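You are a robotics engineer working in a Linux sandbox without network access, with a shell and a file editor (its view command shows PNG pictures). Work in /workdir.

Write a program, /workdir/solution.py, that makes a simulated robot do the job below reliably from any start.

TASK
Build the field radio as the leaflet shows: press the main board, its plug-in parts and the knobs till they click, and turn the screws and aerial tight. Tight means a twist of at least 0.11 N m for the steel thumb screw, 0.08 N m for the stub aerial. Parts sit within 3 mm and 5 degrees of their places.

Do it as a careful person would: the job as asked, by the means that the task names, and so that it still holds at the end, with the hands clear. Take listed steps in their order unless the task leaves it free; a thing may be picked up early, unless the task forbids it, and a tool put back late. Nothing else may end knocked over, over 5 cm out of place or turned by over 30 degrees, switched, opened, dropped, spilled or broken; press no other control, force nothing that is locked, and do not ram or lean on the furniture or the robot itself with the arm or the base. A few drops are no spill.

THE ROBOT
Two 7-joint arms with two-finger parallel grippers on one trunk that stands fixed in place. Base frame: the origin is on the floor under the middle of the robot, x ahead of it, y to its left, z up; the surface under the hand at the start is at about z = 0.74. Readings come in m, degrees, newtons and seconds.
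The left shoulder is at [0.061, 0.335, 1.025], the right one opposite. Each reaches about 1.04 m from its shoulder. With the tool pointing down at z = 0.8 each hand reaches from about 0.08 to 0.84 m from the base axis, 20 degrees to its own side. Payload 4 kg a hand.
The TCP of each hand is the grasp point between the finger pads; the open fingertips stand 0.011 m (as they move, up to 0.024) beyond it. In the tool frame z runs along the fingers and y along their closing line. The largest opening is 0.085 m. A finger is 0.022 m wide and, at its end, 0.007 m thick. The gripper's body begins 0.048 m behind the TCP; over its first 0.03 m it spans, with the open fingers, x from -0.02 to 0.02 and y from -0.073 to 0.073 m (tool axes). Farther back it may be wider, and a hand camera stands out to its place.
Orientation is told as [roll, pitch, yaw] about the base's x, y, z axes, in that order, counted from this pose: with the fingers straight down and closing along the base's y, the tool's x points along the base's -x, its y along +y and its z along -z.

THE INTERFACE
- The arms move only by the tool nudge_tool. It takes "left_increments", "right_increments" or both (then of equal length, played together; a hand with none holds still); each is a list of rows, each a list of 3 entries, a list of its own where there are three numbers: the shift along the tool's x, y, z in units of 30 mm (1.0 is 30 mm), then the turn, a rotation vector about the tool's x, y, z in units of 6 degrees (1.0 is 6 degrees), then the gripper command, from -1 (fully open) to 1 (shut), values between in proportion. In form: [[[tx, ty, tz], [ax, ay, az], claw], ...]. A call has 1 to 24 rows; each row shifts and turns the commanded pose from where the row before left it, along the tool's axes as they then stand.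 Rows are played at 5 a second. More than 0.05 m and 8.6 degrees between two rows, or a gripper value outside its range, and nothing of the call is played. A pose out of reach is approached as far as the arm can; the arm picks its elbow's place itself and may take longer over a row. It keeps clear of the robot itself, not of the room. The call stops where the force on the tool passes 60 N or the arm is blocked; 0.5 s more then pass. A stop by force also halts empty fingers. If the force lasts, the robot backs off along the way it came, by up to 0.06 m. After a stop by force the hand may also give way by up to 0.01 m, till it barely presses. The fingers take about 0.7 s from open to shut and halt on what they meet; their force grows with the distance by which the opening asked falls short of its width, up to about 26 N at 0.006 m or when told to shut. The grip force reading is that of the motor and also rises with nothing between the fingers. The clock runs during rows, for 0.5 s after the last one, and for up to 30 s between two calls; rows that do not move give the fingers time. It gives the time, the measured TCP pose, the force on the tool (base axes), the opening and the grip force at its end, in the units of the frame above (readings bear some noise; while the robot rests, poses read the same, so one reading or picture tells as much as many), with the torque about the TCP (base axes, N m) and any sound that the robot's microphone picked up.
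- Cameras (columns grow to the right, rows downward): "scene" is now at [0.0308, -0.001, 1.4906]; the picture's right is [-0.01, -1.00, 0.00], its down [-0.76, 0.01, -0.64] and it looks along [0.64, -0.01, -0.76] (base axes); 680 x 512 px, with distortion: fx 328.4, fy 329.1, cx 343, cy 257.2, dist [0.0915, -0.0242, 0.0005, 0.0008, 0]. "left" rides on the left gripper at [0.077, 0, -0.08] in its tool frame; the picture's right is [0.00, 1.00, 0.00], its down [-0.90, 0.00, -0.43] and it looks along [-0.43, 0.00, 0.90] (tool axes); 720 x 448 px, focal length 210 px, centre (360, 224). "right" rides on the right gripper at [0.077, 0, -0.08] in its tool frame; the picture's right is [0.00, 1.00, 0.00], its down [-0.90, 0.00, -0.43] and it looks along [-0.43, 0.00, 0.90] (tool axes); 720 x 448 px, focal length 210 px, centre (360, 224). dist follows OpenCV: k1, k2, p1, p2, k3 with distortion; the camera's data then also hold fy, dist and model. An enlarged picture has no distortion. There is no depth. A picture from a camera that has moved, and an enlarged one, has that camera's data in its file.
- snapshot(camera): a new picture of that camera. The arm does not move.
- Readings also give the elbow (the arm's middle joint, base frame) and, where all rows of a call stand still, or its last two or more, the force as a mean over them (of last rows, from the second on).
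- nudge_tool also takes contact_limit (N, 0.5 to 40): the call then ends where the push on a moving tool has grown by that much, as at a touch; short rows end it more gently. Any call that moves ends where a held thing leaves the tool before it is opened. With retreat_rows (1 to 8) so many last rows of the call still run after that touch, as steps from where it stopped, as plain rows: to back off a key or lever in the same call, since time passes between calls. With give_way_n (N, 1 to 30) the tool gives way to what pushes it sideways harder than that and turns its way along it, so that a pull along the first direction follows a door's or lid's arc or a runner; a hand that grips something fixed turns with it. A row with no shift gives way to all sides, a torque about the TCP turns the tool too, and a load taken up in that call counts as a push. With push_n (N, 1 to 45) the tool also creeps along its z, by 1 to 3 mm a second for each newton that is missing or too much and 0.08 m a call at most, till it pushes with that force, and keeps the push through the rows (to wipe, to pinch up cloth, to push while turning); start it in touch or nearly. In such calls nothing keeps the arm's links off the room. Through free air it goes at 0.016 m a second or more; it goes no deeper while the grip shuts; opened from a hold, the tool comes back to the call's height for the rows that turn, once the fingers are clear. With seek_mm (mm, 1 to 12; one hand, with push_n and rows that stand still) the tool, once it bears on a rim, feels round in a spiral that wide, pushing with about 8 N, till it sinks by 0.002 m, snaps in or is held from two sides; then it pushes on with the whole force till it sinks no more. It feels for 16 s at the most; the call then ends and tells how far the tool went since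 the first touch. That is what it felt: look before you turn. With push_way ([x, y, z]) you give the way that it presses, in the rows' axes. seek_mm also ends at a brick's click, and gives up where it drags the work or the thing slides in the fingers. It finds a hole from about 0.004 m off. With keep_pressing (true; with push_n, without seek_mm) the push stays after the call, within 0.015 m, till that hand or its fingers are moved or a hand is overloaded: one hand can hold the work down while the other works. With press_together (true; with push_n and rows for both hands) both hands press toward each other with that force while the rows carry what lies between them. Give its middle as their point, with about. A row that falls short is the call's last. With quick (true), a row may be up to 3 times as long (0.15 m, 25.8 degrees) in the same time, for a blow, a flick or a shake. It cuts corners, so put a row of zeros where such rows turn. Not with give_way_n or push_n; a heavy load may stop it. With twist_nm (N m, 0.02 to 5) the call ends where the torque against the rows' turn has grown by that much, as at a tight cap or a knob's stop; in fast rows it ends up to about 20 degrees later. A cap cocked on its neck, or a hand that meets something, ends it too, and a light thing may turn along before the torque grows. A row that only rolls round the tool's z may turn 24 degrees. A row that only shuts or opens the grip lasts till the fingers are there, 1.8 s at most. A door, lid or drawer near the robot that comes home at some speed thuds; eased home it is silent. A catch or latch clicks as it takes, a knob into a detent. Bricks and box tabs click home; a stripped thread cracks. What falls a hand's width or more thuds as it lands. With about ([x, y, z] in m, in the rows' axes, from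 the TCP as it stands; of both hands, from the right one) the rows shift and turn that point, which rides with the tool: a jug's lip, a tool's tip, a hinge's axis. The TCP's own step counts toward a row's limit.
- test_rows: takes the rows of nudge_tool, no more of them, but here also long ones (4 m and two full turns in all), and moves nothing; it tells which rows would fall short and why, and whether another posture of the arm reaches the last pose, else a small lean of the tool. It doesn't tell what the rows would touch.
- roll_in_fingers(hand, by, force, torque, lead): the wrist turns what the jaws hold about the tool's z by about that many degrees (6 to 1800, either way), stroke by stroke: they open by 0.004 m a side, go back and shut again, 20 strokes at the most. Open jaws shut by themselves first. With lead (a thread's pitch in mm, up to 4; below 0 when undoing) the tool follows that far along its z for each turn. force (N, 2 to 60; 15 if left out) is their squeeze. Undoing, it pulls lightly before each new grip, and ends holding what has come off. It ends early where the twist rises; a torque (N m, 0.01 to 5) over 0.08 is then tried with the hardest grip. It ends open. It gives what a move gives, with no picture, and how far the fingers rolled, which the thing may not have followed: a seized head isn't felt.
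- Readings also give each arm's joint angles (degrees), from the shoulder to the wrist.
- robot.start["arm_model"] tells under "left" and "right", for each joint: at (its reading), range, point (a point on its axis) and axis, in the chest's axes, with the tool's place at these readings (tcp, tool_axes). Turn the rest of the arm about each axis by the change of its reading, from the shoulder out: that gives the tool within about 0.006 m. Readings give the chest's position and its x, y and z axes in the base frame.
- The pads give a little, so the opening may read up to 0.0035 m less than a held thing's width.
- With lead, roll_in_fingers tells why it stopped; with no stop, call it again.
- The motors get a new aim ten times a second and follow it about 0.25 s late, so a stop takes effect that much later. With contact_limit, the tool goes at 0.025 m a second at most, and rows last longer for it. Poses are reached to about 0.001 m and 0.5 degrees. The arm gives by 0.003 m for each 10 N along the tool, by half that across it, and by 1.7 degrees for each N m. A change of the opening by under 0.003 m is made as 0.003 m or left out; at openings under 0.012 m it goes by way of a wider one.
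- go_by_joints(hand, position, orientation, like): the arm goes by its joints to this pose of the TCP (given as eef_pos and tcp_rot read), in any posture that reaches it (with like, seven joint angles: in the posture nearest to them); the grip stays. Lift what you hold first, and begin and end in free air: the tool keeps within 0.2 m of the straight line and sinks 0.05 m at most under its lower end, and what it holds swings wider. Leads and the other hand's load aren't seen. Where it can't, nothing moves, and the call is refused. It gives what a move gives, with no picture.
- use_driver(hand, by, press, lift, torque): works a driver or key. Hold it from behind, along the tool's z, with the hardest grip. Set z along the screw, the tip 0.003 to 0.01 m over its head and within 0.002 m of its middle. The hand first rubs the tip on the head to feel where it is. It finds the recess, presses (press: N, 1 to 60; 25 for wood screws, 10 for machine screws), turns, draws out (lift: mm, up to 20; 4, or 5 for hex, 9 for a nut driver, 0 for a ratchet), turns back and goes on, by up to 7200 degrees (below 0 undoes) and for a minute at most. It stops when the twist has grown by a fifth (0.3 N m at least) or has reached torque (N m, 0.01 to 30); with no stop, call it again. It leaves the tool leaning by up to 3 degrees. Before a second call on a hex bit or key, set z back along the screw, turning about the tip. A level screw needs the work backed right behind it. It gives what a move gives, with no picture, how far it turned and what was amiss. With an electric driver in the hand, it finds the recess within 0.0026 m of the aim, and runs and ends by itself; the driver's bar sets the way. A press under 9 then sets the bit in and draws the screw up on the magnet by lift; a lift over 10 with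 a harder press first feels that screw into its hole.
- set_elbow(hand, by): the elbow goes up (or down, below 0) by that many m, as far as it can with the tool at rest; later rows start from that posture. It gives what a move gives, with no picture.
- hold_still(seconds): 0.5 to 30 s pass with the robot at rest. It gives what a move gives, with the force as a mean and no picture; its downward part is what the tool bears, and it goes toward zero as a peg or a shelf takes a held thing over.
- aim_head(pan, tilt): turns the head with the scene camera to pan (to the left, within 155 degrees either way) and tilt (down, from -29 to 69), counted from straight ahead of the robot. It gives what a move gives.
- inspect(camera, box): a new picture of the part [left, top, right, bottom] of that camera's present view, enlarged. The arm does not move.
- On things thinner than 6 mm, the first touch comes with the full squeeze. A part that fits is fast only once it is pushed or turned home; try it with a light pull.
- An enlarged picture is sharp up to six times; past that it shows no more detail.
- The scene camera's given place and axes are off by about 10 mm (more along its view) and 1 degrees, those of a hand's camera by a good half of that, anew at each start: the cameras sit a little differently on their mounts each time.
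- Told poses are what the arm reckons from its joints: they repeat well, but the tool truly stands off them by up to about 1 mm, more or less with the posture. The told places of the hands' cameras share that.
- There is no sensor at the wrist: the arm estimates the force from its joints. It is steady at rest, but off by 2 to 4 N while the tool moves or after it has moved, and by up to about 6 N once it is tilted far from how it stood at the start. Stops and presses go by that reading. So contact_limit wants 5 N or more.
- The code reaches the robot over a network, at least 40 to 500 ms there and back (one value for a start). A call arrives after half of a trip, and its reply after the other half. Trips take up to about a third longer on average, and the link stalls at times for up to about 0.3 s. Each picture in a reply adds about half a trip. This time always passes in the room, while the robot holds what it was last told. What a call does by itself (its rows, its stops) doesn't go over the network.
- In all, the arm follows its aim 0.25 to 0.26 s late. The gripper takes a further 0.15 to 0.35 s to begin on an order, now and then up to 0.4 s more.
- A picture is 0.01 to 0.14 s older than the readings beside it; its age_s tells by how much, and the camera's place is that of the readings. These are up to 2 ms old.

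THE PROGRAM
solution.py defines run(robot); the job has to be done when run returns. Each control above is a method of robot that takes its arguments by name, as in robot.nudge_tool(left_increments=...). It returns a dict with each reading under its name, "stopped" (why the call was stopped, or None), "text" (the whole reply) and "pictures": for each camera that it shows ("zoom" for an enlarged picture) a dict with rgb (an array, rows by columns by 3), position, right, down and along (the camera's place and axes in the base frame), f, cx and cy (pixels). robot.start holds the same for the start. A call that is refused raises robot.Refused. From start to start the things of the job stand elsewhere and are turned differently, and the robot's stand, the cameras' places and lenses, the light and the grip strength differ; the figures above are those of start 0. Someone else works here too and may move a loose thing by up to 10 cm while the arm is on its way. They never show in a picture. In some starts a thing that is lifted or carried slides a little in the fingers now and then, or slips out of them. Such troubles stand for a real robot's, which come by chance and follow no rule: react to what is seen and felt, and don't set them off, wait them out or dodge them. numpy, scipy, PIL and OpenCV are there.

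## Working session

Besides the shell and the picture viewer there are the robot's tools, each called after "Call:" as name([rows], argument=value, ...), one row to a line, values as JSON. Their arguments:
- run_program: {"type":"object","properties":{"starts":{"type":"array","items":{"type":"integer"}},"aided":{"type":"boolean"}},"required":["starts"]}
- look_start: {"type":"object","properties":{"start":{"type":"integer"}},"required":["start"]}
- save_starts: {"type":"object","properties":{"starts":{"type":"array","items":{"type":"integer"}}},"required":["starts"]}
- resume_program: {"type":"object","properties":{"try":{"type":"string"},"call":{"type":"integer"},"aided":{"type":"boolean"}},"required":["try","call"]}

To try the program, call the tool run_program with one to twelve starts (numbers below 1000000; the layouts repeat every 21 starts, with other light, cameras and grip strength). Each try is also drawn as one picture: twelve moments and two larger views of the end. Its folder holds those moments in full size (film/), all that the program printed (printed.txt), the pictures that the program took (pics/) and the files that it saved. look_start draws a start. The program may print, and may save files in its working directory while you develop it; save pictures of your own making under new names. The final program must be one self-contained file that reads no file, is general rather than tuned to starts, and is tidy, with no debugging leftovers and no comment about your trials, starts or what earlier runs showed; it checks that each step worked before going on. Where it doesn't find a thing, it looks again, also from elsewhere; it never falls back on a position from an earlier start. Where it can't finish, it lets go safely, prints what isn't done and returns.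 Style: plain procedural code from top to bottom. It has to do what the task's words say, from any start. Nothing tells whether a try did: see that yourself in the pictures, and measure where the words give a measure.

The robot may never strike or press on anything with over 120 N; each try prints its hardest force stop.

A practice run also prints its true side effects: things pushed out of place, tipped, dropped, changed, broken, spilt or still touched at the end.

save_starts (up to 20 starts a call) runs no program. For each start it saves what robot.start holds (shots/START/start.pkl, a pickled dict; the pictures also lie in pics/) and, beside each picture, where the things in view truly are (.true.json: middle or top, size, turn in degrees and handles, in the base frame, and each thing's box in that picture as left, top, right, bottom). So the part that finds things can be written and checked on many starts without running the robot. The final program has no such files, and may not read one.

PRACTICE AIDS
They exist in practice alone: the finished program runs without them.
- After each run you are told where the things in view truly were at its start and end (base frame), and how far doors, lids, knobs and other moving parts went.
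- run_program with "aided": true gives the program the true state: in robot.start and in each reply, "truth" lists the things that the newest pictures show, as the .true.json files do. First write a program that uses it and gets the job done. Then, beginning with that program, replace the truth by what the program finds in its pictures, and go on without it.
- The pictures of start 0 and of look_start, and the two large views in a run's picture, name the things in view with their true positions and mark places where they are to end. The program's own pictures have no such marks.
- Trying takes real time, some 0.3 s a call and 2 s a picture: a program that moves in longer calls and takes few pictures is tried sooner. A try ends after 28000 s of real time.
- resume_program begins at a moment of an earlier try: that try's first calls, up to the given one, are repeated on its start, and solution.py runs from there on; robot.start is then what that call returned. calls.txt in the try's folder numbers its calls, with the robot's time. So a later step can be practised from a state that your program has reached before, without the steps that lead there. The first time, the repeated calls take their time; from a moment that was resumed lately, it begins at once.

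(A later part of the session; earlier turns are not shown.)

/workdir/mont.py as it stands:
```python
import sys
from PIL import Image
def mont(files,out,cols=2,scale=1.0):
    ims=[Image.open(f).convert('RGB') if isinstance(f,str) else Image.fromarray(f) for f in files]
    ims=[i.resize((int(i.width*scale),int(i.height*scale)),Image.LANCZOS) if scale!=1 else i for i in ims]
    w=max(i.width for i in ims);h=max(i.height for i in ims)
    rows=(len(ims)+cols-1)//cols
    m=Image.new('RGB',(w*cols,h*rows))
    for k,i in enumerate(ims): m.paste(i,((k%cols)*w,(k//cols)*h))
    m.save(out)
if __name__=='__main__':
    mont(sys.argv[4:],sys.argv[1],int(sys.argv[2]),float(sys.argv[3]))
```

```bash
cd /workdir && wc -l src/*.py dev.py t19.py t17.py && cat src/a_geometry.py src/b_models.py
```

```text
  224 src/a_geometry.py
  138 src/b_models.py
  102 src/c_fit.py
  249 src/d_search.py
   78 src/d_world.py
  278 src/e_robot.py
  169 src/f_scene.py
   95 dev.py
   26 t19.py
   29 t17.py
 1388 total
import functools
import itertools
import re

import cv2
import numpy as np
from scipy.optimize import least_squares
from scipy.spatial import ConvexHull
from scipy.spatial.transform import Rotation

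cv2.setNumThreads(1)


# ---------------------------------------------------------------- poses (4 x 4, mm and degrees)

X, Y, Z = np.eye(3)
ROUND = 24


def unit(v):
    return np.asarray(v) / np.maximum(np.linalg.norm(v, axis=-1, keepdims=True), 1e-12)


def pose(position=(0, 0, 0), axes=np.eye(3)):
    """A pose, or a stack of them."""
    T = np.zeros(np.broadcast_shapes(np.shape(position)[:-1], np.shape(axes)[:-2]) + (4, 4))
    T[..., :3, :3] = axes
    T[..., :3, 3] = position
    T[..., 3, 3] = 1
    return T


def shift(x=0.0, y=0.0, z=0.0):
    return pose((x, y, z))


def turn(rotvec):
    return pose(axes=Rotation.from_rotvec(rotvec, degrees=True).as_matrix())


def inverse(T):
    back = np.swapaxes(T[..., :3, :3], -1, -2)
    return pose(-(back @ T[..., :3, 3:])[..., 0], back)


def apply(T, points):
    points = np.asarray(points, float)
    return points @ np.swapaxes(T[..., :3, :3], -1, -2) + (T[..., None, :3, 3] if T.ndim > 2 and points.ndim > 1 else T[..., :3, 3])


def rotvec_of(T):
    return Rotation.from_matrix(T[..., :3, :3]).as_rotvec(degrees=True)


def angle_between(a, b):
    return np.degrees(np.arccos(np.clip(np.sum(unit(a) * unit(b), -1), -1, 1)))


def swing(a, b):
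    """The shortest rotation that takes direction a to direction b."""
    axis = np.cross(a, b) + 1e-9 * np.cross(a, (0.8, 0.6, 0.1))
    return turn(unit(axis) * np.asarray(angle_between(a, b))[..., None])


def about(T, point):
    """T carried out about a point instead of the origin."""
    return pose(point) @ T @ pose(-np.asarray(point))


def step_of(six):
    return pose(six[:3]) @ turn(six[3:])


def gap(A, B):
    """Distance and angle between two poses."""
    return np.linalg.norm(A[..., :3, 3] - B[..., :3, 3], axis=-1), np.linalg.norm(rotvec_of(inverse(A) @ B), axis=-1)


def spin(degrees):
    return turn(np.multiply.outer(degrees, Z))


def wrapped(degrees):
    return (degrees + 180) % 360 - 180


# ---------------------------------------------------------------- solids and models

def prism(outline, z0, z1):
    return np.array([(x, y, z) for z in (z0, z1) for x, y in outline])


def box(w, d, z0, z1, x=0.0, y=0.0):
    return prism([(x + i * w / 2, y + j * d / 2) for i in (-1, 1) for j in (-1, 1)], z0, z1)


def wedge(near, far, d, z0, z1, x=0.0):
    """A trapezoid prism, as the keyed plugs and sockets are."""
    return prism([(x + i * w / 2, y) for i in (-1, 1) for w, y in ((near, -d / 2), (far, d / 2))], z0, z1)


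def lathe(profile, x=0.0, y=0.0, sides=32):
    """A turned shape from (diameter, height) pairs."""
    a = np.arange(sides) * 2 * np.pi / sides
    return np.vstack([np.c_[x + d / 2 * np.cos(a), y + d / 2 * np.sin(a), np.full(sides, z)] for d, z in profile])


def rod(d, z0, z1, x=0.0, y=0.0, sides=32):
    return lathe([(d, z0), (d, z1)], x, y, sides)


def rounded(w, d, z0, z1, r, x=0.0, y=0.0):
    corners = box(w - 2 * r, d - 2 * r, z0 + r, z1 - r, x, y)
    octant = unit(np.array([v for v in itertools.product(range(4), repeat=3) if sum(v) == 3], float))
    return np.vstack([c + r * octant * np.sign(c - corners.mean(0)) for c in corners])


def solid(points, material, hollow=None):
    """A convex solid, less an optional convex hollow."""
    return {'hull': ConvexHull(points), 'material': material,
            'hollow': None if hollow is None else ConvexHull(hollow)}


def planes_of(hull):
    return hull.equations[np.unique(hull.equations.round(4) + 0.0, axis=0, return_index=True)[1]]


def edge_samples(hull, spacing):
    """Points along a hull's edges, each with its tangent and the normals of its two faces."""
    segments = []
    for i, (corners, neighbours) in enumerate(zip(hull.simplices, hull.neighbors)):
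        for k, j in enumerate(neighbours):
            if j > i and hull.equations[i, :3] @ hull.equations[j, :3] < 0.9999:
                segments.append([*hull.points[np.delete(corners, k)], hull.equations[i, :3], hull.equations[j, :3]])
    a, b, n1, n2 = np.array(segments).transpose(1, 0, 2)
    length = np.linalg.norm(b - a, axis=1)
    ends = np.cumsum(length)
    s = np.arange(spacing / 2, ends[-1], spacing)
    i = np.searchsorted(ends, s)
    return np.stack([b[i] + (a - b)[i] * ((ends[i] - s) / length[i])[:, None], unit(b - a)[i], n1[i], n2[i]], 1)


def face_samples(hull, spacing):
    """Points spread evenly over a hull's faces, each with its normal."""
    a, b, c = hull.points[hull.simplices].transpose(1, 0, 2)
    ends = np.cumsum(np.linalg.norm(np.cross(b - a, c - a), axis=1) / 2)
    s = np.arange(spacing ** 2 / 2, ends[-1], spacing ** 2)
    i = np.searchsorted(ends, s)
    u, v = (np.arange(len(s))[:, None] * [0.754878, 0.569840] % 1).T
    u, v = np.where(u + v > 1, [1 - u, 1 - v], [u, v])
    return np.stack([a[i] + (b - a)[i] * u[:, None] + (c - a)[i] * v[:, None], hull.equations[i, :3]], 1)


def model(solids, spacing=1.0, fold=1):
    """Solids with what the cameras and the planner need of them; fold is how often the shape repeats about z."""
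    edges, faces, materials, edge_owner, shapes = [], [], [], [], []
    for k, s in enumerate(solids):
        outer = planes_of(s['hull'])
        inner = None if s['hollow'] is None else planes_of(s['hollow'])
        shapes.append((outer, inner, s['hull'].points.mean(0), np.ptp(s['hull'].points, axis=0)))
        e, f = edge_samples(s['hull'], spacing), face_samples(s['hull'], 2 * spacing)
        if inner is not None:
            e = np.vstack([e, edge_samples(s['hollow'], spacing) * np.array([1, 1, -1, -1])[:, None]])
            walls = face_samples(s['hollow'], 2 * spacing) * np.array([1, -1])[:, None]
            walls = walls[depth_in(outer, walls[:, 0]) > 0.05]
            f = np.vstack([f[depth_in(inner, f[:, 0]) < -0.05], walls])
        for other in solids[k + 1:]:
            if other['hollow'] is None:
                f = f[depth_in(planes_of(other['hull']), f[:, 0] + 0.03 * f[:, 1]) < 0]
        edges.append(e)
        faces.append(f)
        edge_owner += [k] * len(e)
        materials += [s['material']] * len(f)
    corners = np.vstack([s['hull'].points for s in solids])
    edges = np.vstack(edges)
    return {'solids': solids, 'shapes': shapes, 'spacing': spacing, 'edges': edges, 'edge_owner': np.array(edge_owner),
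            'smooth': np.sum(edges[:, 2] * edges[:, 3], 1) > 0.75, 'faces': np.vstack(faces),
            'materials': np.array(materials), 'corners': corners[ConvexHull(corners).vertices],
            'middle': (corners.min(0) + corners.max(0)) / 2, 'size': np.ptp(corners, axis=0), 'fold': fold, 'aspects': {}}


def depth_in(planes, points):
    return -(points @ planes[:, :3].T + planes[:, 3]).max(1)


def crossing(planes, points, eye, grow):
    """From where to where the lines from the points to the eye run inside a convex shape."""
    a = points @ planes[:, :3].T + (planes[:, 3] - grow)
    b = planes[:, :3] @ eye + (planes[:, 3] - grow)
    t = a / (a - b + 1e-12)
    return np.where(a > b, t, 0).max(1).clip(0), np.where(a <= b, t, 1).min(1).clip(max=1)


def hidden_by(m, points, eye, grow=-0.08):
    """Which points the model hides from the eye; all in the model's frame."""
    hidden = np.zeros(len(points), bool)
    rays = unit(points - eye)
    for outer, inner, middle, size in m['shapes']:
        off = np.linalg.norm(np.cross(middle - eye, rays), axis=1)
        i = np.flatnonzero(~hidden & (off < 0.75 * np.linalg.norm(size) + grow))
        if len(i):
            t0, t1 = crossing(outer, points[i], eye, grow)
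            blocked = t0 < t1
            if inner is not None:
                h0, h1 = crossing(inner, points[i], eye, -grow)
                blocked &= (h0 > t0) | (h1 < t1)
            hidden[i] = blocked
    return hidden


def visible_edges(m, eye):
    point, _, n1, n2 = m['edges'].transpose(1, 0, 2)
    a, b = np.sum(n1 * (eye - point), 1) > 0, np.sum(n2 * (eye - point), 1) > 0
    seen = np.where(m['smooth'], a != b, a | b)
    seen[seen] = ~hidden_by(m, point[seen], eye)
    return seen


def visible_faces(m, eye):
    point, normal = m['faces'].transpose(1, 0, 2)
    facing = np.sum(normal * unit(eye - point), 1).clip(0)
    seen = np.flatnonzero(facing > 0)
    facing[seen[hidden_by(m, point[seen], eye)]] = 0
    return facing


# ---------------------------------------------------------------- the radio's parts (mm; x to the right, y to the back)

CORNERS = [(-100, 50), (100, 50), (-100, -50), (100, -50)]
SHAFTS = [(-58, -38), (-8, -38), (42, -38)]
BOARD_HOLES = [(-74, -23), (-74, 23), (74, -23), (74, 23)]
BOARD_AT = (-12, 10)
BAY_AT = (87, 0)
STUD_AT = (83, 10)
BAR_HOLES = (-90, -30, 30, 90)


def case_solids():
    solids = [solid(box(220, 120, 0, 36), 'olive', box(214, 114, 3, 36)),
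              solid(box(31.4, 53.4, 3, 11, *BAY_AT), 'black', box(27.4, 49.4, 3, 11, *BAY_AT))]
    solids += [solid(rod(14, 3, 36, x, y), 'olive', rod(6.4, 20, 36, x, y)) for x, y in CORNERS]
    for x, y in np.sign(CORNERS):
        solids += [solid(box(8, 30, 0, 13, 114.3 * x, 53.3 * y), 'wood'), solid(box(22, 8, 0, 13, 99 * x, 64.3 * y), 'wood')]
    for x, y in SHAFTS:
        solids += [solid(rod(15.2, 3, 21, x, y), 'metal'), solid(lathe([(6, 21), (6, 50), (4.4, 51)], x, y), 'metal')]
    for x, y in BOARD_HOLES:
        x, y = x + BOARD_AT[0], y + BOARD_AT[1]
        solids += [solid(rod(7.2, 3, 9, x, y), 'metal'), solid(lathe([(3.7, 9), (3.7, 14), (1.7, 15)], x, y), 'metal')]
    return solids


def board_solids():
    top = 1.6
    solids = [solid(box(160, 56, 0, top), 'green'),
              solid(box(34.4, 44.4, top, 5.5, -52, 0), 'metal', box(30.6, 40.6, top, 5.5, -52, 0)),
              solid(wedge(21, 13, 11.7, top, 9.6, -52), 'red', wedge(15.5, 10.5, 7.5, top, 9.6, -52)),
              solid(wedge(23.5, 16.5, 12.7, top, 9.6, -18), 'blue', wedge(18.3, 13.7, 8.5, top, 9.6, -18)),
              solid(box(11.7, 17.7, top, 9.6, 5), 'grey', box(7.5, 13.5, top, 9.6, 5)),
              solid(box(11.7, 11.7, top, 9.6, 25), 'black', box(7.5, 7.5, top, 9.6, 25)),
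              solid(wedge(31, 22, 11.7, top, 9.6, 56), 'purple', wedge(25.5, 19.5, 7.5, top, 9.6, 56))]
    return solids + [solid(rod(4.5, top - 0.05, top, x, y), 'hole') for x, y in BOARD_HOLES]


def lid_solids():
    top = 7
    solids = [solid(box(220, 120, 4, top), 'olive', box(34, 22, 4, top, 44, 10)),
              solid(rounded(85, 12.2, 25.5, 37, 2.5, -21, 10), 'black'),
              solid(rod(13, top, 10, *STUD_AT), 'brass'), solid(rod(6, 10, 17, *STUD_AT), 'metal')]
    solids += [solid(rod(9, top, 25, x, 10), 'olive') for x in (-56, 14)]
    solids += [solid(rod(7, top - 0.05, top, x, y), 'hole') for x, y in CORNERS]
    return solids + [solid(rod(9, top - 0.05, top, x, y), 'hole') for x, y in SHAFTS]


def holder(w, d):
    return model([solid(box(w + 10, d + 10, 0, 12), 'black', box(w + 2, d + 2, 0, 12))], fold=2)


MODELS = {
    'mat': model([solid(box(860, 340, -12, 0), 'mat')], 6),
    'bar': model([solid(box(200, 20, 0, 12), 'black')] + [solid(rod(7, 11.95, 12, x), 'hole') for x in BAR_HOLES], 1.5, 2),
    'tuner holder': holder(15, 7),
    'processor holder': holder(18, 8),
    'display holder': holder(25, 7),
    'crystal holder': holder(7, 13),
    'buzzer holder': holder(7, 7),
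    'case': model(case_solids(), 2.5),
    'board': model(board_solids(), 1.5),
    'lid': model(lid_solids(), 2.5),
    'tuner': model([solid(wedge(15, 10, 7, 0, 7), 'black'), solid(box(21, 30, 7, 8.6), 'red'),
                    solid(box(14.7, 18, 8.6, 15.6), 'metal')]),
    'processor': model([solid(wedge(18, 13, 8, 0, 7), 'black'), solid(box(24, 40, 7, 8.6), 'blue'),
                        solid(box(16, 16, 8.6, 11, 0, 8), 'black'), solid(box(18, 9, 8.6, 16.6, 0, -12), 'black')]),
    'display': model([solid(wedge(25, 19, 7, 0, 7), 'black'), solid(box(38, 28, 7, 8.6), 'purple'),
                      solid(box(34, 22, 8.6, 17.6), 'black'), solid(box(29, 15, 17.6, 17.8), 'screen')]),
    'crystal': model([solid(box(7, 13, 0, 7), 'black'), solid(rounded(13, 21, 7, 16, 2), 'metal')], fold=2),
    'buzzer': model([solid(box(7, 7, 0, 7), 'black'), solid(lathe([(15, 7), (15, 17.4), (14, 18)]), 'black'),
                     solid(rod(2.8, 18, 18.1), 'brass')], fold=4),
    'battery': model([solid(rounded(26, 48, 0, 18, 2.5), 'orange'), solid(rounded(26.1, 16.3 + 5, -0.05, 18.05, 2.5).clip((-99, -8.15, -99), (99, 8.15, 99)), 'black')], fold=2),
    'shield': model([solid(box(30, 40, 0, 21), 'metal', box(28, 38, 0, 20))]
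                    + [solid(rod(1.8, 21, 21.05, x, y, 12), 'black') for x in (-8, 0, 8) for y in (-12, -4, 4, 12)], fold=2),
    'screw': model([solid(lathe([(4, 0), (6, 1), (6, 9)]), 'metal'), solid(rod(11.6, 9, 15), 'metal'),
                    solid(lathe([(20, 15), (20, 25)]), 'metal')], fold=ROUND),
    'knob': model([solid(lathe([(22.3, 0), (22.3, 15), (19, 17)]), 'black', rod(8, 0, 12)), solid(rod(15.2, 17, 17.1), 'metal')], fold=ROUND),
    'aerial': model([solid(rod(15, 0, 11.5), 'brass'), solid(lathe([(14, 11.5), (14, 45), (9, 92), (7, 95)]), 'black')], 1.5, ROUND),
}

# Gold spots printed on the two keyed modules that otherwise look the same from both ends.
MARKS = {'tuner': [(1.2, 12.7, 8.6), (6.3, 12.7, 8.6), (-8.1, 12.6, 8.6), (8.1, 10.8, 8.6), (-8.1, 10.6, 8.6)],
         'display': [(2, 11.8, 8.6), (16.4, -11.9, 8.6)]}


# ---------------------------------------------------------------- the gripper (tool frame)

def fingertip(opening):
    """How far the fingertips stand beyond the TCP."""
    return np.sqrt(57.5 ** 2 - (opening / 2 - 5.5) ** 2) - 33.5


def slab(half_width, outline, side=1):
    """A plate of the finger linkage, from its (y, z) outline."""
    return np.array([(x, side * y, z) for x in (-half_width, half_width) for y, z in outline])


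def pad_solids(opening):
    tip = fingertip(opening)
    outline = [(side * x, tip - z) for side in (-1, 1) for x, z in ((11, 37.5), (11, 5), (10.3, 2.5), (8.5, 0.7), (6, 0))]
    return [solid(np.array([(x, side * (opening / 2 + y), z) for x, z in outline for y in layer]), material)
            for side in (-1, 1) for layer, material in (((0, 1.5), 'black'), ((1.5, 7), 'grey'))]


def finger_solids(opening):
    y, z = opening / 2, fingertip(opening)
    crank = np.radians(45.6 * (1 - opening / 85) - 7)
    cy, cz = 30.6 + 31.7 * np.cos(crank), -83.5 + 31.7 * np.sin(crank)
    back = [(y + 7, z - 5), (y + 11, z - 5), (y + 13.5, z - 10), (y + 14, z - 38), (y + 7, z - 38)]
    knuckle = [(y + 1, z - 46), (y + 3, z - 39), (y + 13, z - 38), (y + 15, z - 45), (20, -82), (6, -78)]
    link = [(y + 12, z - 34), (y + 28, z - 44), (y + 33, z - 51), (cy + 7, cz), (cy, cz - 7), (25, -90)]
    return [solid(slab(half, outline, side), 'black') for side in (-1, 1)
            for half, outline in ((7.5, back), (19.5, knuckle), (16, link))]


def body_solids():
    return [solid(box(60, 50, -80, -62), 'black'), solid(rod(78, -150, -72, sides=16), 'black'),
            solid(rod(94, -355, -145, sides=16), 'white'), solid(box(34, 30, -114, -78, 84), 'black'),
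            solid(box(50, 14, -125, -95, 55), 'black'), solid(box(30, 36, -132, -90, -47), 'black'),
            solid(box(50, 94, -205, -140, 62), 'white')]


@functools.cache
def gripper_points(opening):
    """Points on the fingers' ends (closely set) and on the rest of the hand, for collision checks."""
    def skin(solids, spacing):
        return np.vstack([s['hull'].points for s in solids] + [edge_samples(s['hull'], spacing)[:, 0] for s in solids]
                         + [face_samples(s['hull'], 1.5 * spacing)[:, 0] for s in solids])

    def thinned(points, cell):
        return points[np.unique(np.round(points / cell), axis=0, return_index=True)[1]]

    fingers = finger_solids(opening)
    near = thinned(skin(pad_solids(opening) + fingers[::3], 2.5), 1.5)
    far = thinned(skin(fingers[1::3] + fingers[2::3], 7), 6)
    return near[near[:, 2] > fingertip(opening) - 30], np.vstack([far, thinned(skin(body_solids(), 14), 10)])
```

```bash
cd /workdir && cat src/c_fit.py src/d_search.py
```

```text
# ---------------------------------------------------------------- fitting models to pictures

def project(view, points):
    p = apply(inverse(view['pose']), points)
    return view['centre'] + view['f'] * p[..., :2] / np.maximum(p[..., 2:], 1)


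def in_picture(view, uv, margin=0):
    h, w = view['image'].shape[:2]
    return (uv[..., 0] >= margin) & (uv[..., 0] < w - 1 - margin) & (uv[..., 1] >= margin) & (uv[..., 1] < h - 1 - margin)


def covered(view, points, others):
    """Which points are hidden in a view by other (model, pose) pairs."""
    hidden = np.zeros(len(points), bool)
    for m, T in others:
        back = inverse(T)
        hidden |= hidden_by(m, apply(back, points), apply(back, view['pose'][:3, 3]), 0.3)
    return hidden


def match_edges(view, m, T, reach, others=()):
    """For the model's visible edge points, the likeliest edge in the picture within reach (mm) across them."""
    i = np.flatnonzero(visible_edges(m, apply(inverse(T), view['pose'][:3, 3])))
    points = apply(T, m['edges'][i, 0])
    uv = project(view, points)
    keep = in_picture(view, uv, 4)
    keep[keep] = ~covered(view, points[keep], others)
    i, points, uv = i[keep], points[keep], uv[keep]
    if not len(i):
        return None
    scale = view['f'] / np.linalg.norm(points - view['pose'][:3, 3], axis=1).mean()
    along = project(view, points + 0.1 * m['edges'][i, 1] @ T[:3, :3].T) - uv
    length = np.linalg.norm(along, axis=1) / (0.1 * scale)
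    along = unit(along)
    normal = along[:, ::-1] * [1, -1]
    reach = max(reach * scale, 2.0)
    steps = np.arange(-int(reach) - 2, int(reach) + 3)
    grid = uv[:, None, None] + steps[:, None, None] * normal[:, None, None] + np.array([-1.5, 0, 1.5])[:, None] * along[:, None, None]
    grid = grid.reshape(len(i), -1, 2).astype(np.float32)
    strips = cv2.remap(view['image'], grid[..., 0], grid[..., 1], cv2.INTER_LINEAR, borderMode=cv2.BORDER_REPLICATE)
    strips = strips.reshape(len(i), len(steps), 3, 3)
    profile = strips.mean(2)
    across = np.linalg.norm(profile[:, 2:] - profile[:, :-2], axis=2) / 2
    sideways = np.linalg.norm(strips[:, 1:-1, 2] - strips[:, 1:-1, 0], axis=2) / 3
    contrast = (across - sideways).clip(0) / (profile[:, 1:-1].mean(2) + 30)
    left, mid, right = across[:, :-2], across[:, 1:-1], across[:, 2:]
    strength = contrast[:, 1:-1] / (contrast[:, 1:-1] + 0.04) * ((mid >= left) & (mid > right))
    k = (strength * np.exp(-0.5 * (steps[2:-2] / (0.7 * reach)) ** 2)).argmax(1)
    rows = np.arange(len(i))
    left, mid, right = left[rows, k], mid[rows, k], right[rows, k]
    offset = steps[2:-2][k] + (0.5 * (left - right) / np.minimum(left - 2 * mid + right, -1e-6)).clip(-1, 1)
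    return {'index': i, 'normal': normal, 'target': uv + normal * offset[:, None], 'scale': scale,
            'offset': offset / scale, 'length': length, 'weight': strength[rows, k] ** 2 * length}


def edge_errors(view, m, T, match):
    uv = project(view, apply(T, m['edges'][match['index'], 0]))
    return np.sum((uv - match['target']) * match['normal'], 1) / match['scale']


def adjust(scene_of, spread, reaches):
    """Robust least squares on edges. scene_of(x) lists (view, model, pose, others); spread is the prior's width."""
    x = np.zeros(len(spread))
    for reach in reaches:
        matches = [match_edges(view, m, T, reach, others) for view, m, T, others in scene_of(x)]
        if not any(matches):
            break

        def errors(x):
            return np.concatenate([edge_errors(*s[:3], match) for s, match in zip(scene_of(x), matches) if match])

        e = errors(x)
        J = np.stack([(errors(x + d) - e) / 0.01 for d in 0.01 * np.eye(len(x))], 1)
        weight = np.concatenate([match['weight'] for match in matches if match])
        dx = np.zeros(len(x))
        for width in (0.6, 0.4, 0.3, 0.25):
            w = weight / (1 + ((e + J @ dx) / (width * reach)) ** 2) ** 2 / reach ** 2
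            prior = 1 / np.square(spread)
            dx = -np.linalg.solve(J.T @ (J * w[:, None]) + np.diag(prior), J.T @ (w * e) + prior * x)
        x = x + dx
    return x


def refine(views, m, T, others=(), spread=(5, 5, 5, 10, 10, 10), reaches=(2, 1.4, 1, 0.7, 0.5), axes=np.eye(3)):
    """The pose near T that fits the pictures best; spread says how far it may go along and about the axes."""
    frame = pose(apply(T, m['middle']), axes)

    def moved(x):
        return frame @ step_of(x) @ inverse(frame) @ T

    return moved(adjust(lambda x: [(view, m, moved(x), others) for view in views], np.array(spread, float), reaches))


def support(views, m, T, others=(), reach=0.5):
    """The share of the model's visible edges that the pictures bear out."""
    matches = [match for match in (match_edges(view, m, T, reach, others) for view in views) if match]
    found = sum(np.sum(match['length'] * (match['weight'] > 0.1 * match['length'])
                       * (np.abs(match['offset']) < max(0.7 * reach, 1.2 / match['scale']))) for match in matches)
    return found / max(sum(match['length'].sum() for match in matches), 1)


# ---------------------------------------------------------------- colours

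# Log red and log blue over green, counted from the mat's; the least share of that tint that glare leaves;
# its spread; and the range of log brightness against the surroundings.
NEUTRAL = np.array([0.12, -0.06], np.float32)
COLOURS = {'mat': (0, 0, 1, 0.025, -0.9, 0.4), 'wood': (0.28, -0.37, 0.6, 0.045, -0.8, 0.5),
           'black': (0.12, -0.06, 1, 0.08, -3, -0.6), 'hole': (0.05, -0.1, 1, 0.15, -3, -0.5),
           'metal': (0.12, -0.06, 1, 0.05, -0.6, 1.5), 'grey': (0.12, -0.06, 1, 0.06, -1, 0.5),
           'olive': (0.04, -0.3, 0.7, 0.04, -1.2, 0.3), 'screen': (0.03, -0.3, 0.3, 0.04, -0.3, 0.6),
           'green': (-0.45, -0.48, 0.3, 0.08, -0.8, 0.6), 'blue': (-0.45, 0.6, 0.3, 0.11, -1.5, 0.3),
           'purple': (0.42, 0.6, 0.3, 0.1, -1.6, 0.3), 'red': (1.3, -0.28, 0.2, 0.1, -1.4, 0.4),
           'orange': (0.75, -0.75, 0.6, 0.09, -1, 0.5), 'brass': (0.35, -0.85, 0.5, 0.1, -0.8, 0.7)}
MATERIALS = list(COLOURS)


def tints(rgb):
    level = np.log(rgb + np.float32(12))
    return level[..., ::2] - level[..., 1:2]


def mat_tint(rgb):
    """The tint that this camera gives the pale blue mat."""
    found, usual = tints(rgb[::2, ::2][rgb[::2, ::2].min(2) > 50]), np.array([-0.08, -0.01], np.float32)
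    for width in (0.09, 0.06, 0.04, 0.03):
        near = np.linalg.norm(found - usual, axis=1) < width
        usual = np.median(found[near], axis=0) if near.any() else usual
    return usual


def surroundings(rgb, scale):
    """The brightness round each pixel."""
    small = cv2.resize(rgb.mean(2).astype(np.uint8), None, fx=0.3 / scale, fy=0.3 / scale, interpolation=cv2.INTER_AREA)
    return cv2.resize(cv2.medianBlur(cv2.copyMakeBorder(small, *[13] * 4, cv2.BORDER_REFLECT), 27)[13:-13, 13:-13], rgb.shape[1::-1])


def colour_maps(rgb, around, cast, materials):
    """For each material, how much each pixel speaks for it rather than for the bare bench."""
    tint, brightness = tints(rgb) - cast - NEUTRAL, np.log((rgb.mean(2) + 12) / (around + 12))

    def likeness(name):
        red, blue, least, spread, darkest, brightest = COLOURS[name]
        pure = np.float32((red, blue)) - NEUTRAL
        share = np.clip(tint @ pure / (pure @ pure + 1e-9), least, 1.4)
        off = np.square(tint - share[..., None] * pure).sum(2) / spread ** 2
        return np.exp(-0.5 * (off + np.square((brightness - brightness.clip(darkest, brightest)) / 0.2)))

    bench = {name: 3 * likeness(name) for name in ('mat', 'wood')}
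    maps = []
    for name in materials:
        other = sum(likely for ground, likely in bench.items() if ground != name)
        mirrored = 0.6 if name == 'metal' else 0.2
        maps.append(np.log((likeness(name) + mirrored * other) / (other + 0.2) + 1e-6).clip(-1.5, 1.5))
    return maps


# ---------------------------------------------------------------- searching pictures for models

def sphere(count):
    z = 1 - (2 * np.arange(count) + 1) / count
    a = np.arange(count) * np.pi * (3 - np.sqrt(5))
    return np.c_[np.sqrt(1 - z ** 2) * np.cos(a), np.sqrt(1 - z ** 2) * np.sin(a), z]


SIGHTS = sphere(300)
BINS = 8


def grid(*axes):
    return np.stack(np.meshgrid(*axes, indexing='ij'), -1).reshape(-1, len(axes)).astype(float)


def span(half, step):
    return step * np.arange(-round(half / step), round(half / step) + 1)


def spread_over(weights, count):
    return np.searchsorted(np.cumsum(weights), (np.arange(count) + 0.5) / count * np.sum(weights))


def aspect(m, sight):
    """A sample of the edges and faces that a model shows from one side, each with its weight."""
    if sight not in m['aspects']:
        eye = m['middle'] + 270 * SIGHTS[sight]
        lengths = visible_edges(m, eye) * m['spacing'] * np.linalg.norm(np.cross(m['edges'][:, 1], SIGHTS[sight]), axis=1)
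        areas = visible_faces(m, eye) * (2 * m['spacing']) ** 2
        count = int(np.clip(1.6 * m['size'].max(), 44, 300))
        i, j = spread_over(lengths, count), spread_over(areas, count)
        m['aspects'][sight] = (m['edges'][i, :2], lengths.sum() / count, m['faces'][j, 0],
                               np.unique(m['materials'], return_inverse=True)[1][j], 2 * np.sqrt(areas.sum()) / count)
    return m['aspects'][sight]


def blank(view, solids, T, margin=0.0):
    """Marks the pixels that these solids cover as telling nothing."""
    for s in solids:
        outline = cv2.convexHull(project(view, apply(T, s['hull'].points)).clip(-9999, 9999).round().astype(np.int32))
        cv2.fillConvexPoly(view['mask'], outline, 1)
        cv2.polylines(view['mask'], [outline], True, 1, int(2 * margin) + 1)


def scale_at(view, point):
    """Pixels per mm."""
    return view['f'] / max(apply(inverse(view['pose']), point)[2], 30)


def edge_maps(image, width):
    """How clear an edge runs within width pixels, for each of some directions; clutter counts for less."""
    gx, gy = (cv2.Sobel(cv2.GaussianBlur(image, (0, 0), 0.6), -1, *d, scale=1 / 8) for d in ((1, 0), (0, 1)))
    xx, xy, yy = (np.einsum('ijk,ijk->ij', a, b) for a, b in ((gx, gx), (gx, gy), (gy, gy)))
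    a = np.arange(BINS, dtype=np.float32)[:, None, None] * np.float32(np.pi / BINS)
    across = np.sqrt((yy * np.cos(a) ** 2 - xy * np.sin(2 * a) + xx * np.sin(a) ** 2).clip(0))
    contrast = np.square((across - np.roll(across, BINS // 2, 0)).clip(0) / (image.mean(2) + 30))
    disc = cv2.getStructuringElement(cv2.MORPH_ELLIPSE, (width, width))
    maps = [cv2.dilate(c / (c + 0.05 ** 2), disc) for c in contrast]
    return [e - 0.2 - 0.5 * cv2.blur(e, (3 * width + 8,) * 2) for e in maps]


def corner_map(image):
    """Where edges of several directions meet, as they do on things but not in the wood's grain."""
    level = np.log(cv2.GaussianBlur(image, (0, 0), 0.6) + 30)
    gx, gy = (cv2.Sobel(level, -1, *d, scale=1 / 8) for d in ((1, 0), (0, 1)))
    xx, xy, yy = (cv2.GaussianBlur(np.sum(a * b, 2), (0, 0), 4) for a, b in ((gx, gx), (gx, gy), (gy, gy)))
    weaker = np.sqrt(((xx + yy) / 2 - np.hypot((xx - yy) / 2, xy)).clip(0))
    return (weaker / 0.025 - 0.5).clip(-0.5, 1.5)


def window(view, corner, size, zoom):
    """Part of a picture, made smaller: its colours, the brightness round them, and which pixels tell something."""
    layers = np.dstack([view['rgb'], view['around']])
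    (left, top), (w, h) = corner, np.round(size / zoom).astype(int)
    place = np.float32([[1, 0, -left], [0, 1, -top]])
    part = cv2.resize(cv2.warpAffine(layers, place, (w, h), flags=cv2.INTER_NEAREST, borderMode=cv2.BORDER_REPLICATE),
                      tuple(size), interpolation=cv2.INTER_AREA).astype(np.float32)
    mask = cv2.warpAffine(view['mask'], place, (w, h), flags=cv2.INTER_NEAREST, borderValue=1)
    return np.ascontiguousarray(part[..., :3]), part[..., 3], cv2.resize(mask, tuple(size)) == 0


def scores(views, m, poses, offsets=np.zeros((1, 3)), slack=0.5):
    """How well each of the poses, moved by each of the offsets, accounts for the pictures, within some slack (mm)."""
    total = np.zeros((len(poses), len(offsets)), np.float32)
    middle = apply(poses, m['middle']).mean(0)
    for view in views:
        zoom = min(1.0, max(1.0, 1 / slack) / scale_at(view, middle))
        sights, which = np.unique((unit(apply(inverse(poses), view['pose'][:3, 3]) - m['middle']) @ SIGHTS.T).argmax(1), return_inverse=True)
        edges, length, faces, materials, area = (np.array(a)[which] for a in zip(*(aspect(m, sight) for sight in sights)))
        starts = project(view, apply(poses, edges[:, :, 0]))
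        along = project(view, apply(poses, edges[:, :, 0] + edges[:, :, 1])) - starts
        layers = np.c_[np.round(np.arctan2(along[..., 1], along[..., 0]) / np.pi * BINS).astype(int) % BINS, BINS + materials]
        weights = np.c_[np.outer(length, np.ones(edges.shape[1])), np.outer(area, np.ones(faces.shape[1]))].astype(np.float32)
        moves = np.round((project(view, middle + offsets) - project(view, middle)) * zoom).astype(int)
        margin = (np.abs(moves).max() + 8) / zoom
        uv = np.concatenate([starts, project(view, apply(poses, faces))], 1).clip(-margin, np.add(view['mask'].shape[::-1], margin))
        corner = np.floor(uv.min((0, 1)) - margin)
        w, h = size = np.ceil((uv.max((0, 1)) + margin - corner) * zoom).astype(int)
        rgb, around, telling = window(view, corner, size, zoom)
        width = 2 * round(slack * zoom * scale_at(view, middle)) + 1
        maps = (np.array(edge_maps(rgb, width) + colour_maps(rgb, around, view['cast'], np.unique(m['materials'])), np.float32) * telling).ravel()
        u, v = np.moveaxis(((uv - corner + 0.5) * zoom).astype(int), -1, 0)
        cells = (layers * h + v) * w + u
        steps, which = np.unique(moves @ (1, w), return_inverse=True)
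        total += np.stack([np.einsum('ij,ij->i', maps.take(cells + step), weights) for step in steps], 1)[:, which]
    return total / len(views)


def apart(m, A, poses):
    """How far a model's corners lie apart at two poses, on average, after allowing for its symmetry."""
    points = m['corners'][::1 + len(m['corners']) // 12]
    twins = apply(A @ spin(np.arange(m['fold']) * 360 / m['fold']), points)
    return np.linalg.norm(apply(poses, points)[..., None, :, :] - twins, axis=-1).mean(-1).min(-1)


def best_of(views, m, poses, offsets, slack, count, distinct):
    """The best few poses of a search, no two of them alike."""
    table = scores(views, m, poses, offsets, slack)
    i, j = np.unravel_index(np.argsort(-table, axis=None)[:60 * count], table.shape)
    found, kept = pose(offsets[j]) @ poses[i], []
    while len(found) and len(kept) < count:
        kept.append(found[0])
        found = found[apart(m, found[0], found) > distinct]
    return np.array(kept)


def polish(views, m, poses, spread, others=()):
    """Fits the model from each of the poses; gives the best fit and its score."""
    fits = np.array([refine(views, m, T, others, spread, (1.6, 1, 0.6)) for T in poses])
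    merit = np.mean([scores([view], m, fits, grid(span(1, 0.5), span(1, 0.5), [0])).max(1) for view in views], 0)
    return fits[merit.argmax()], merit.max()


def attitudes(m, upright=False):
    """Every way the model may lie, evenly spaced, with its middle over the origin and its lowest point on z = 0."""
    ups = grid(*[range(-2, 3)] * 3)
    ups = unit(ups[(np.abs(ups).max(1) == 2) & (np.degrees(np.arctan2(ups[:, 1], ups[:, 0])) % 360 < 360 / m['fold'])])
    if m['fold'] == ROUND:
        ups = apply(turn(np.outer(np.arange(0, 181, 15), Y)), Z)
    yaws = np.arange(0, 360, 15 if m['size'][0] < 100 else 3)
    poses = (spin(yaws)[:, None] @ swing(Z[None] if upright else ups, Z) @ pose(-m['middle'])).reshape(-1, 4, 4)
    return pose(-np.outer(apply(poses, m['corners'])[..., 2].min(1), Z)) @ poses


def views_of(views, point, count=2):
    """The views that show the surroundings of a point best, all from one hand."""
    def worth(view):
        uv = project(view, point + grid(span(16, 8), span(16, 8), [0]))
        shown = uv[in_picture(view, uv)].round().astype(int)
        return np.sum(view['mask'][shown[:, 1], shown[:, 0]] == 0) * scale_at(view, point) ** 0.1

    ranked = [view for view in sorted(views, key=worth, reverse=True) if worth(view) > 8]
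    return [view for view in ranked if view['hand'] == ranked[0]['hand']][:count]


def plan_view(views, materials, corner, size, height, cell=2.0):
    """From above: how much each place at this height looks like one of the materials, and whether it was seen."""
    total, seen = np.zeros((2, *size), np.float32)
    ground = np.array([(0, 0), (0, 100), (100, 0), (100, 100)], np.float32)
    for view in views:
        if 'colours' not in view:
            zoom = min(1.0, 0.8 / view['scale'])
            rgb, around, _ = window(view, (0, 0), np.round(np.multiply(view['mask'].shape[::-1], zoom)).astype(int), zoom)
            view['colours'] = dict(zip(MATERIALS, np.float16(colour_maps(rgb, around, view['cast'], MATERIALS))))
            view['colours']['corners'] = corner_map(rgb)
        likely = cv2.resize(np.float32(np.max([view['colours'][name] for name in materials], 0)), view['mask'].shape[::-1])
        near = view['pose'][:3, 3] + view['pose'][:3, 2] * 100
        spots = ground + np.float32((near[:2] - corner) / cell - 50)
        uv = project(view, np.c_[corner + cell * spots, np.full(4, height)])
        to_plan = cv2.getPerspectiveTransform(np.float32(uv), spots[:, ::-1].copy())
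        telling = np.float32(view['mask'] == 0)
        total += cv2.warpPerspective(likely * telling, to_plan, size[::-1])
        seen += cv2.warpPerspective(telling, to_plan, size[::-1])
    return total / np.maximum(seen, 1), seen > 0.5


def peaks(plan, width, count, least=0.1):
    """The cells where a plan, evened out over some width, is highest."""
    even = cv2.GaussianBlur(plan.clip(0), (0, 0), width / 3)
    top = np.argwhere((even == cv2.dilate(even, np.ones((int(width) | 1,) * 2, np.uint8))) & (even > least))
    return top[np.argsort(-even[tuple(top.T)])[:count]]


def home_in(views, m, T, reach):
    """The pose of a large upright thing that stands within reach (mm) of T, and its score."""
    for step in (reach / 7, max(1.0, reach / 20), 1.0):
        ray = unit(T[:3, 3] - views[0]['pose'][:3, 3])
        poses = (pose(np.outer(span(min(8 * step, 20), min(2 * step, 5)), ray))[:, None] @ T @ spin(span(1.8 * step, 0.6 * step))).reshape(-1, 4, 4)
        found = best_of(views, m, poses, grid(span(7 * step, step), span(7 * step, step), [0]), step, 4, 2)
        T = found[0]
    return polish(views, m, found, (3, 3, 5, 2, 2, 2))
```

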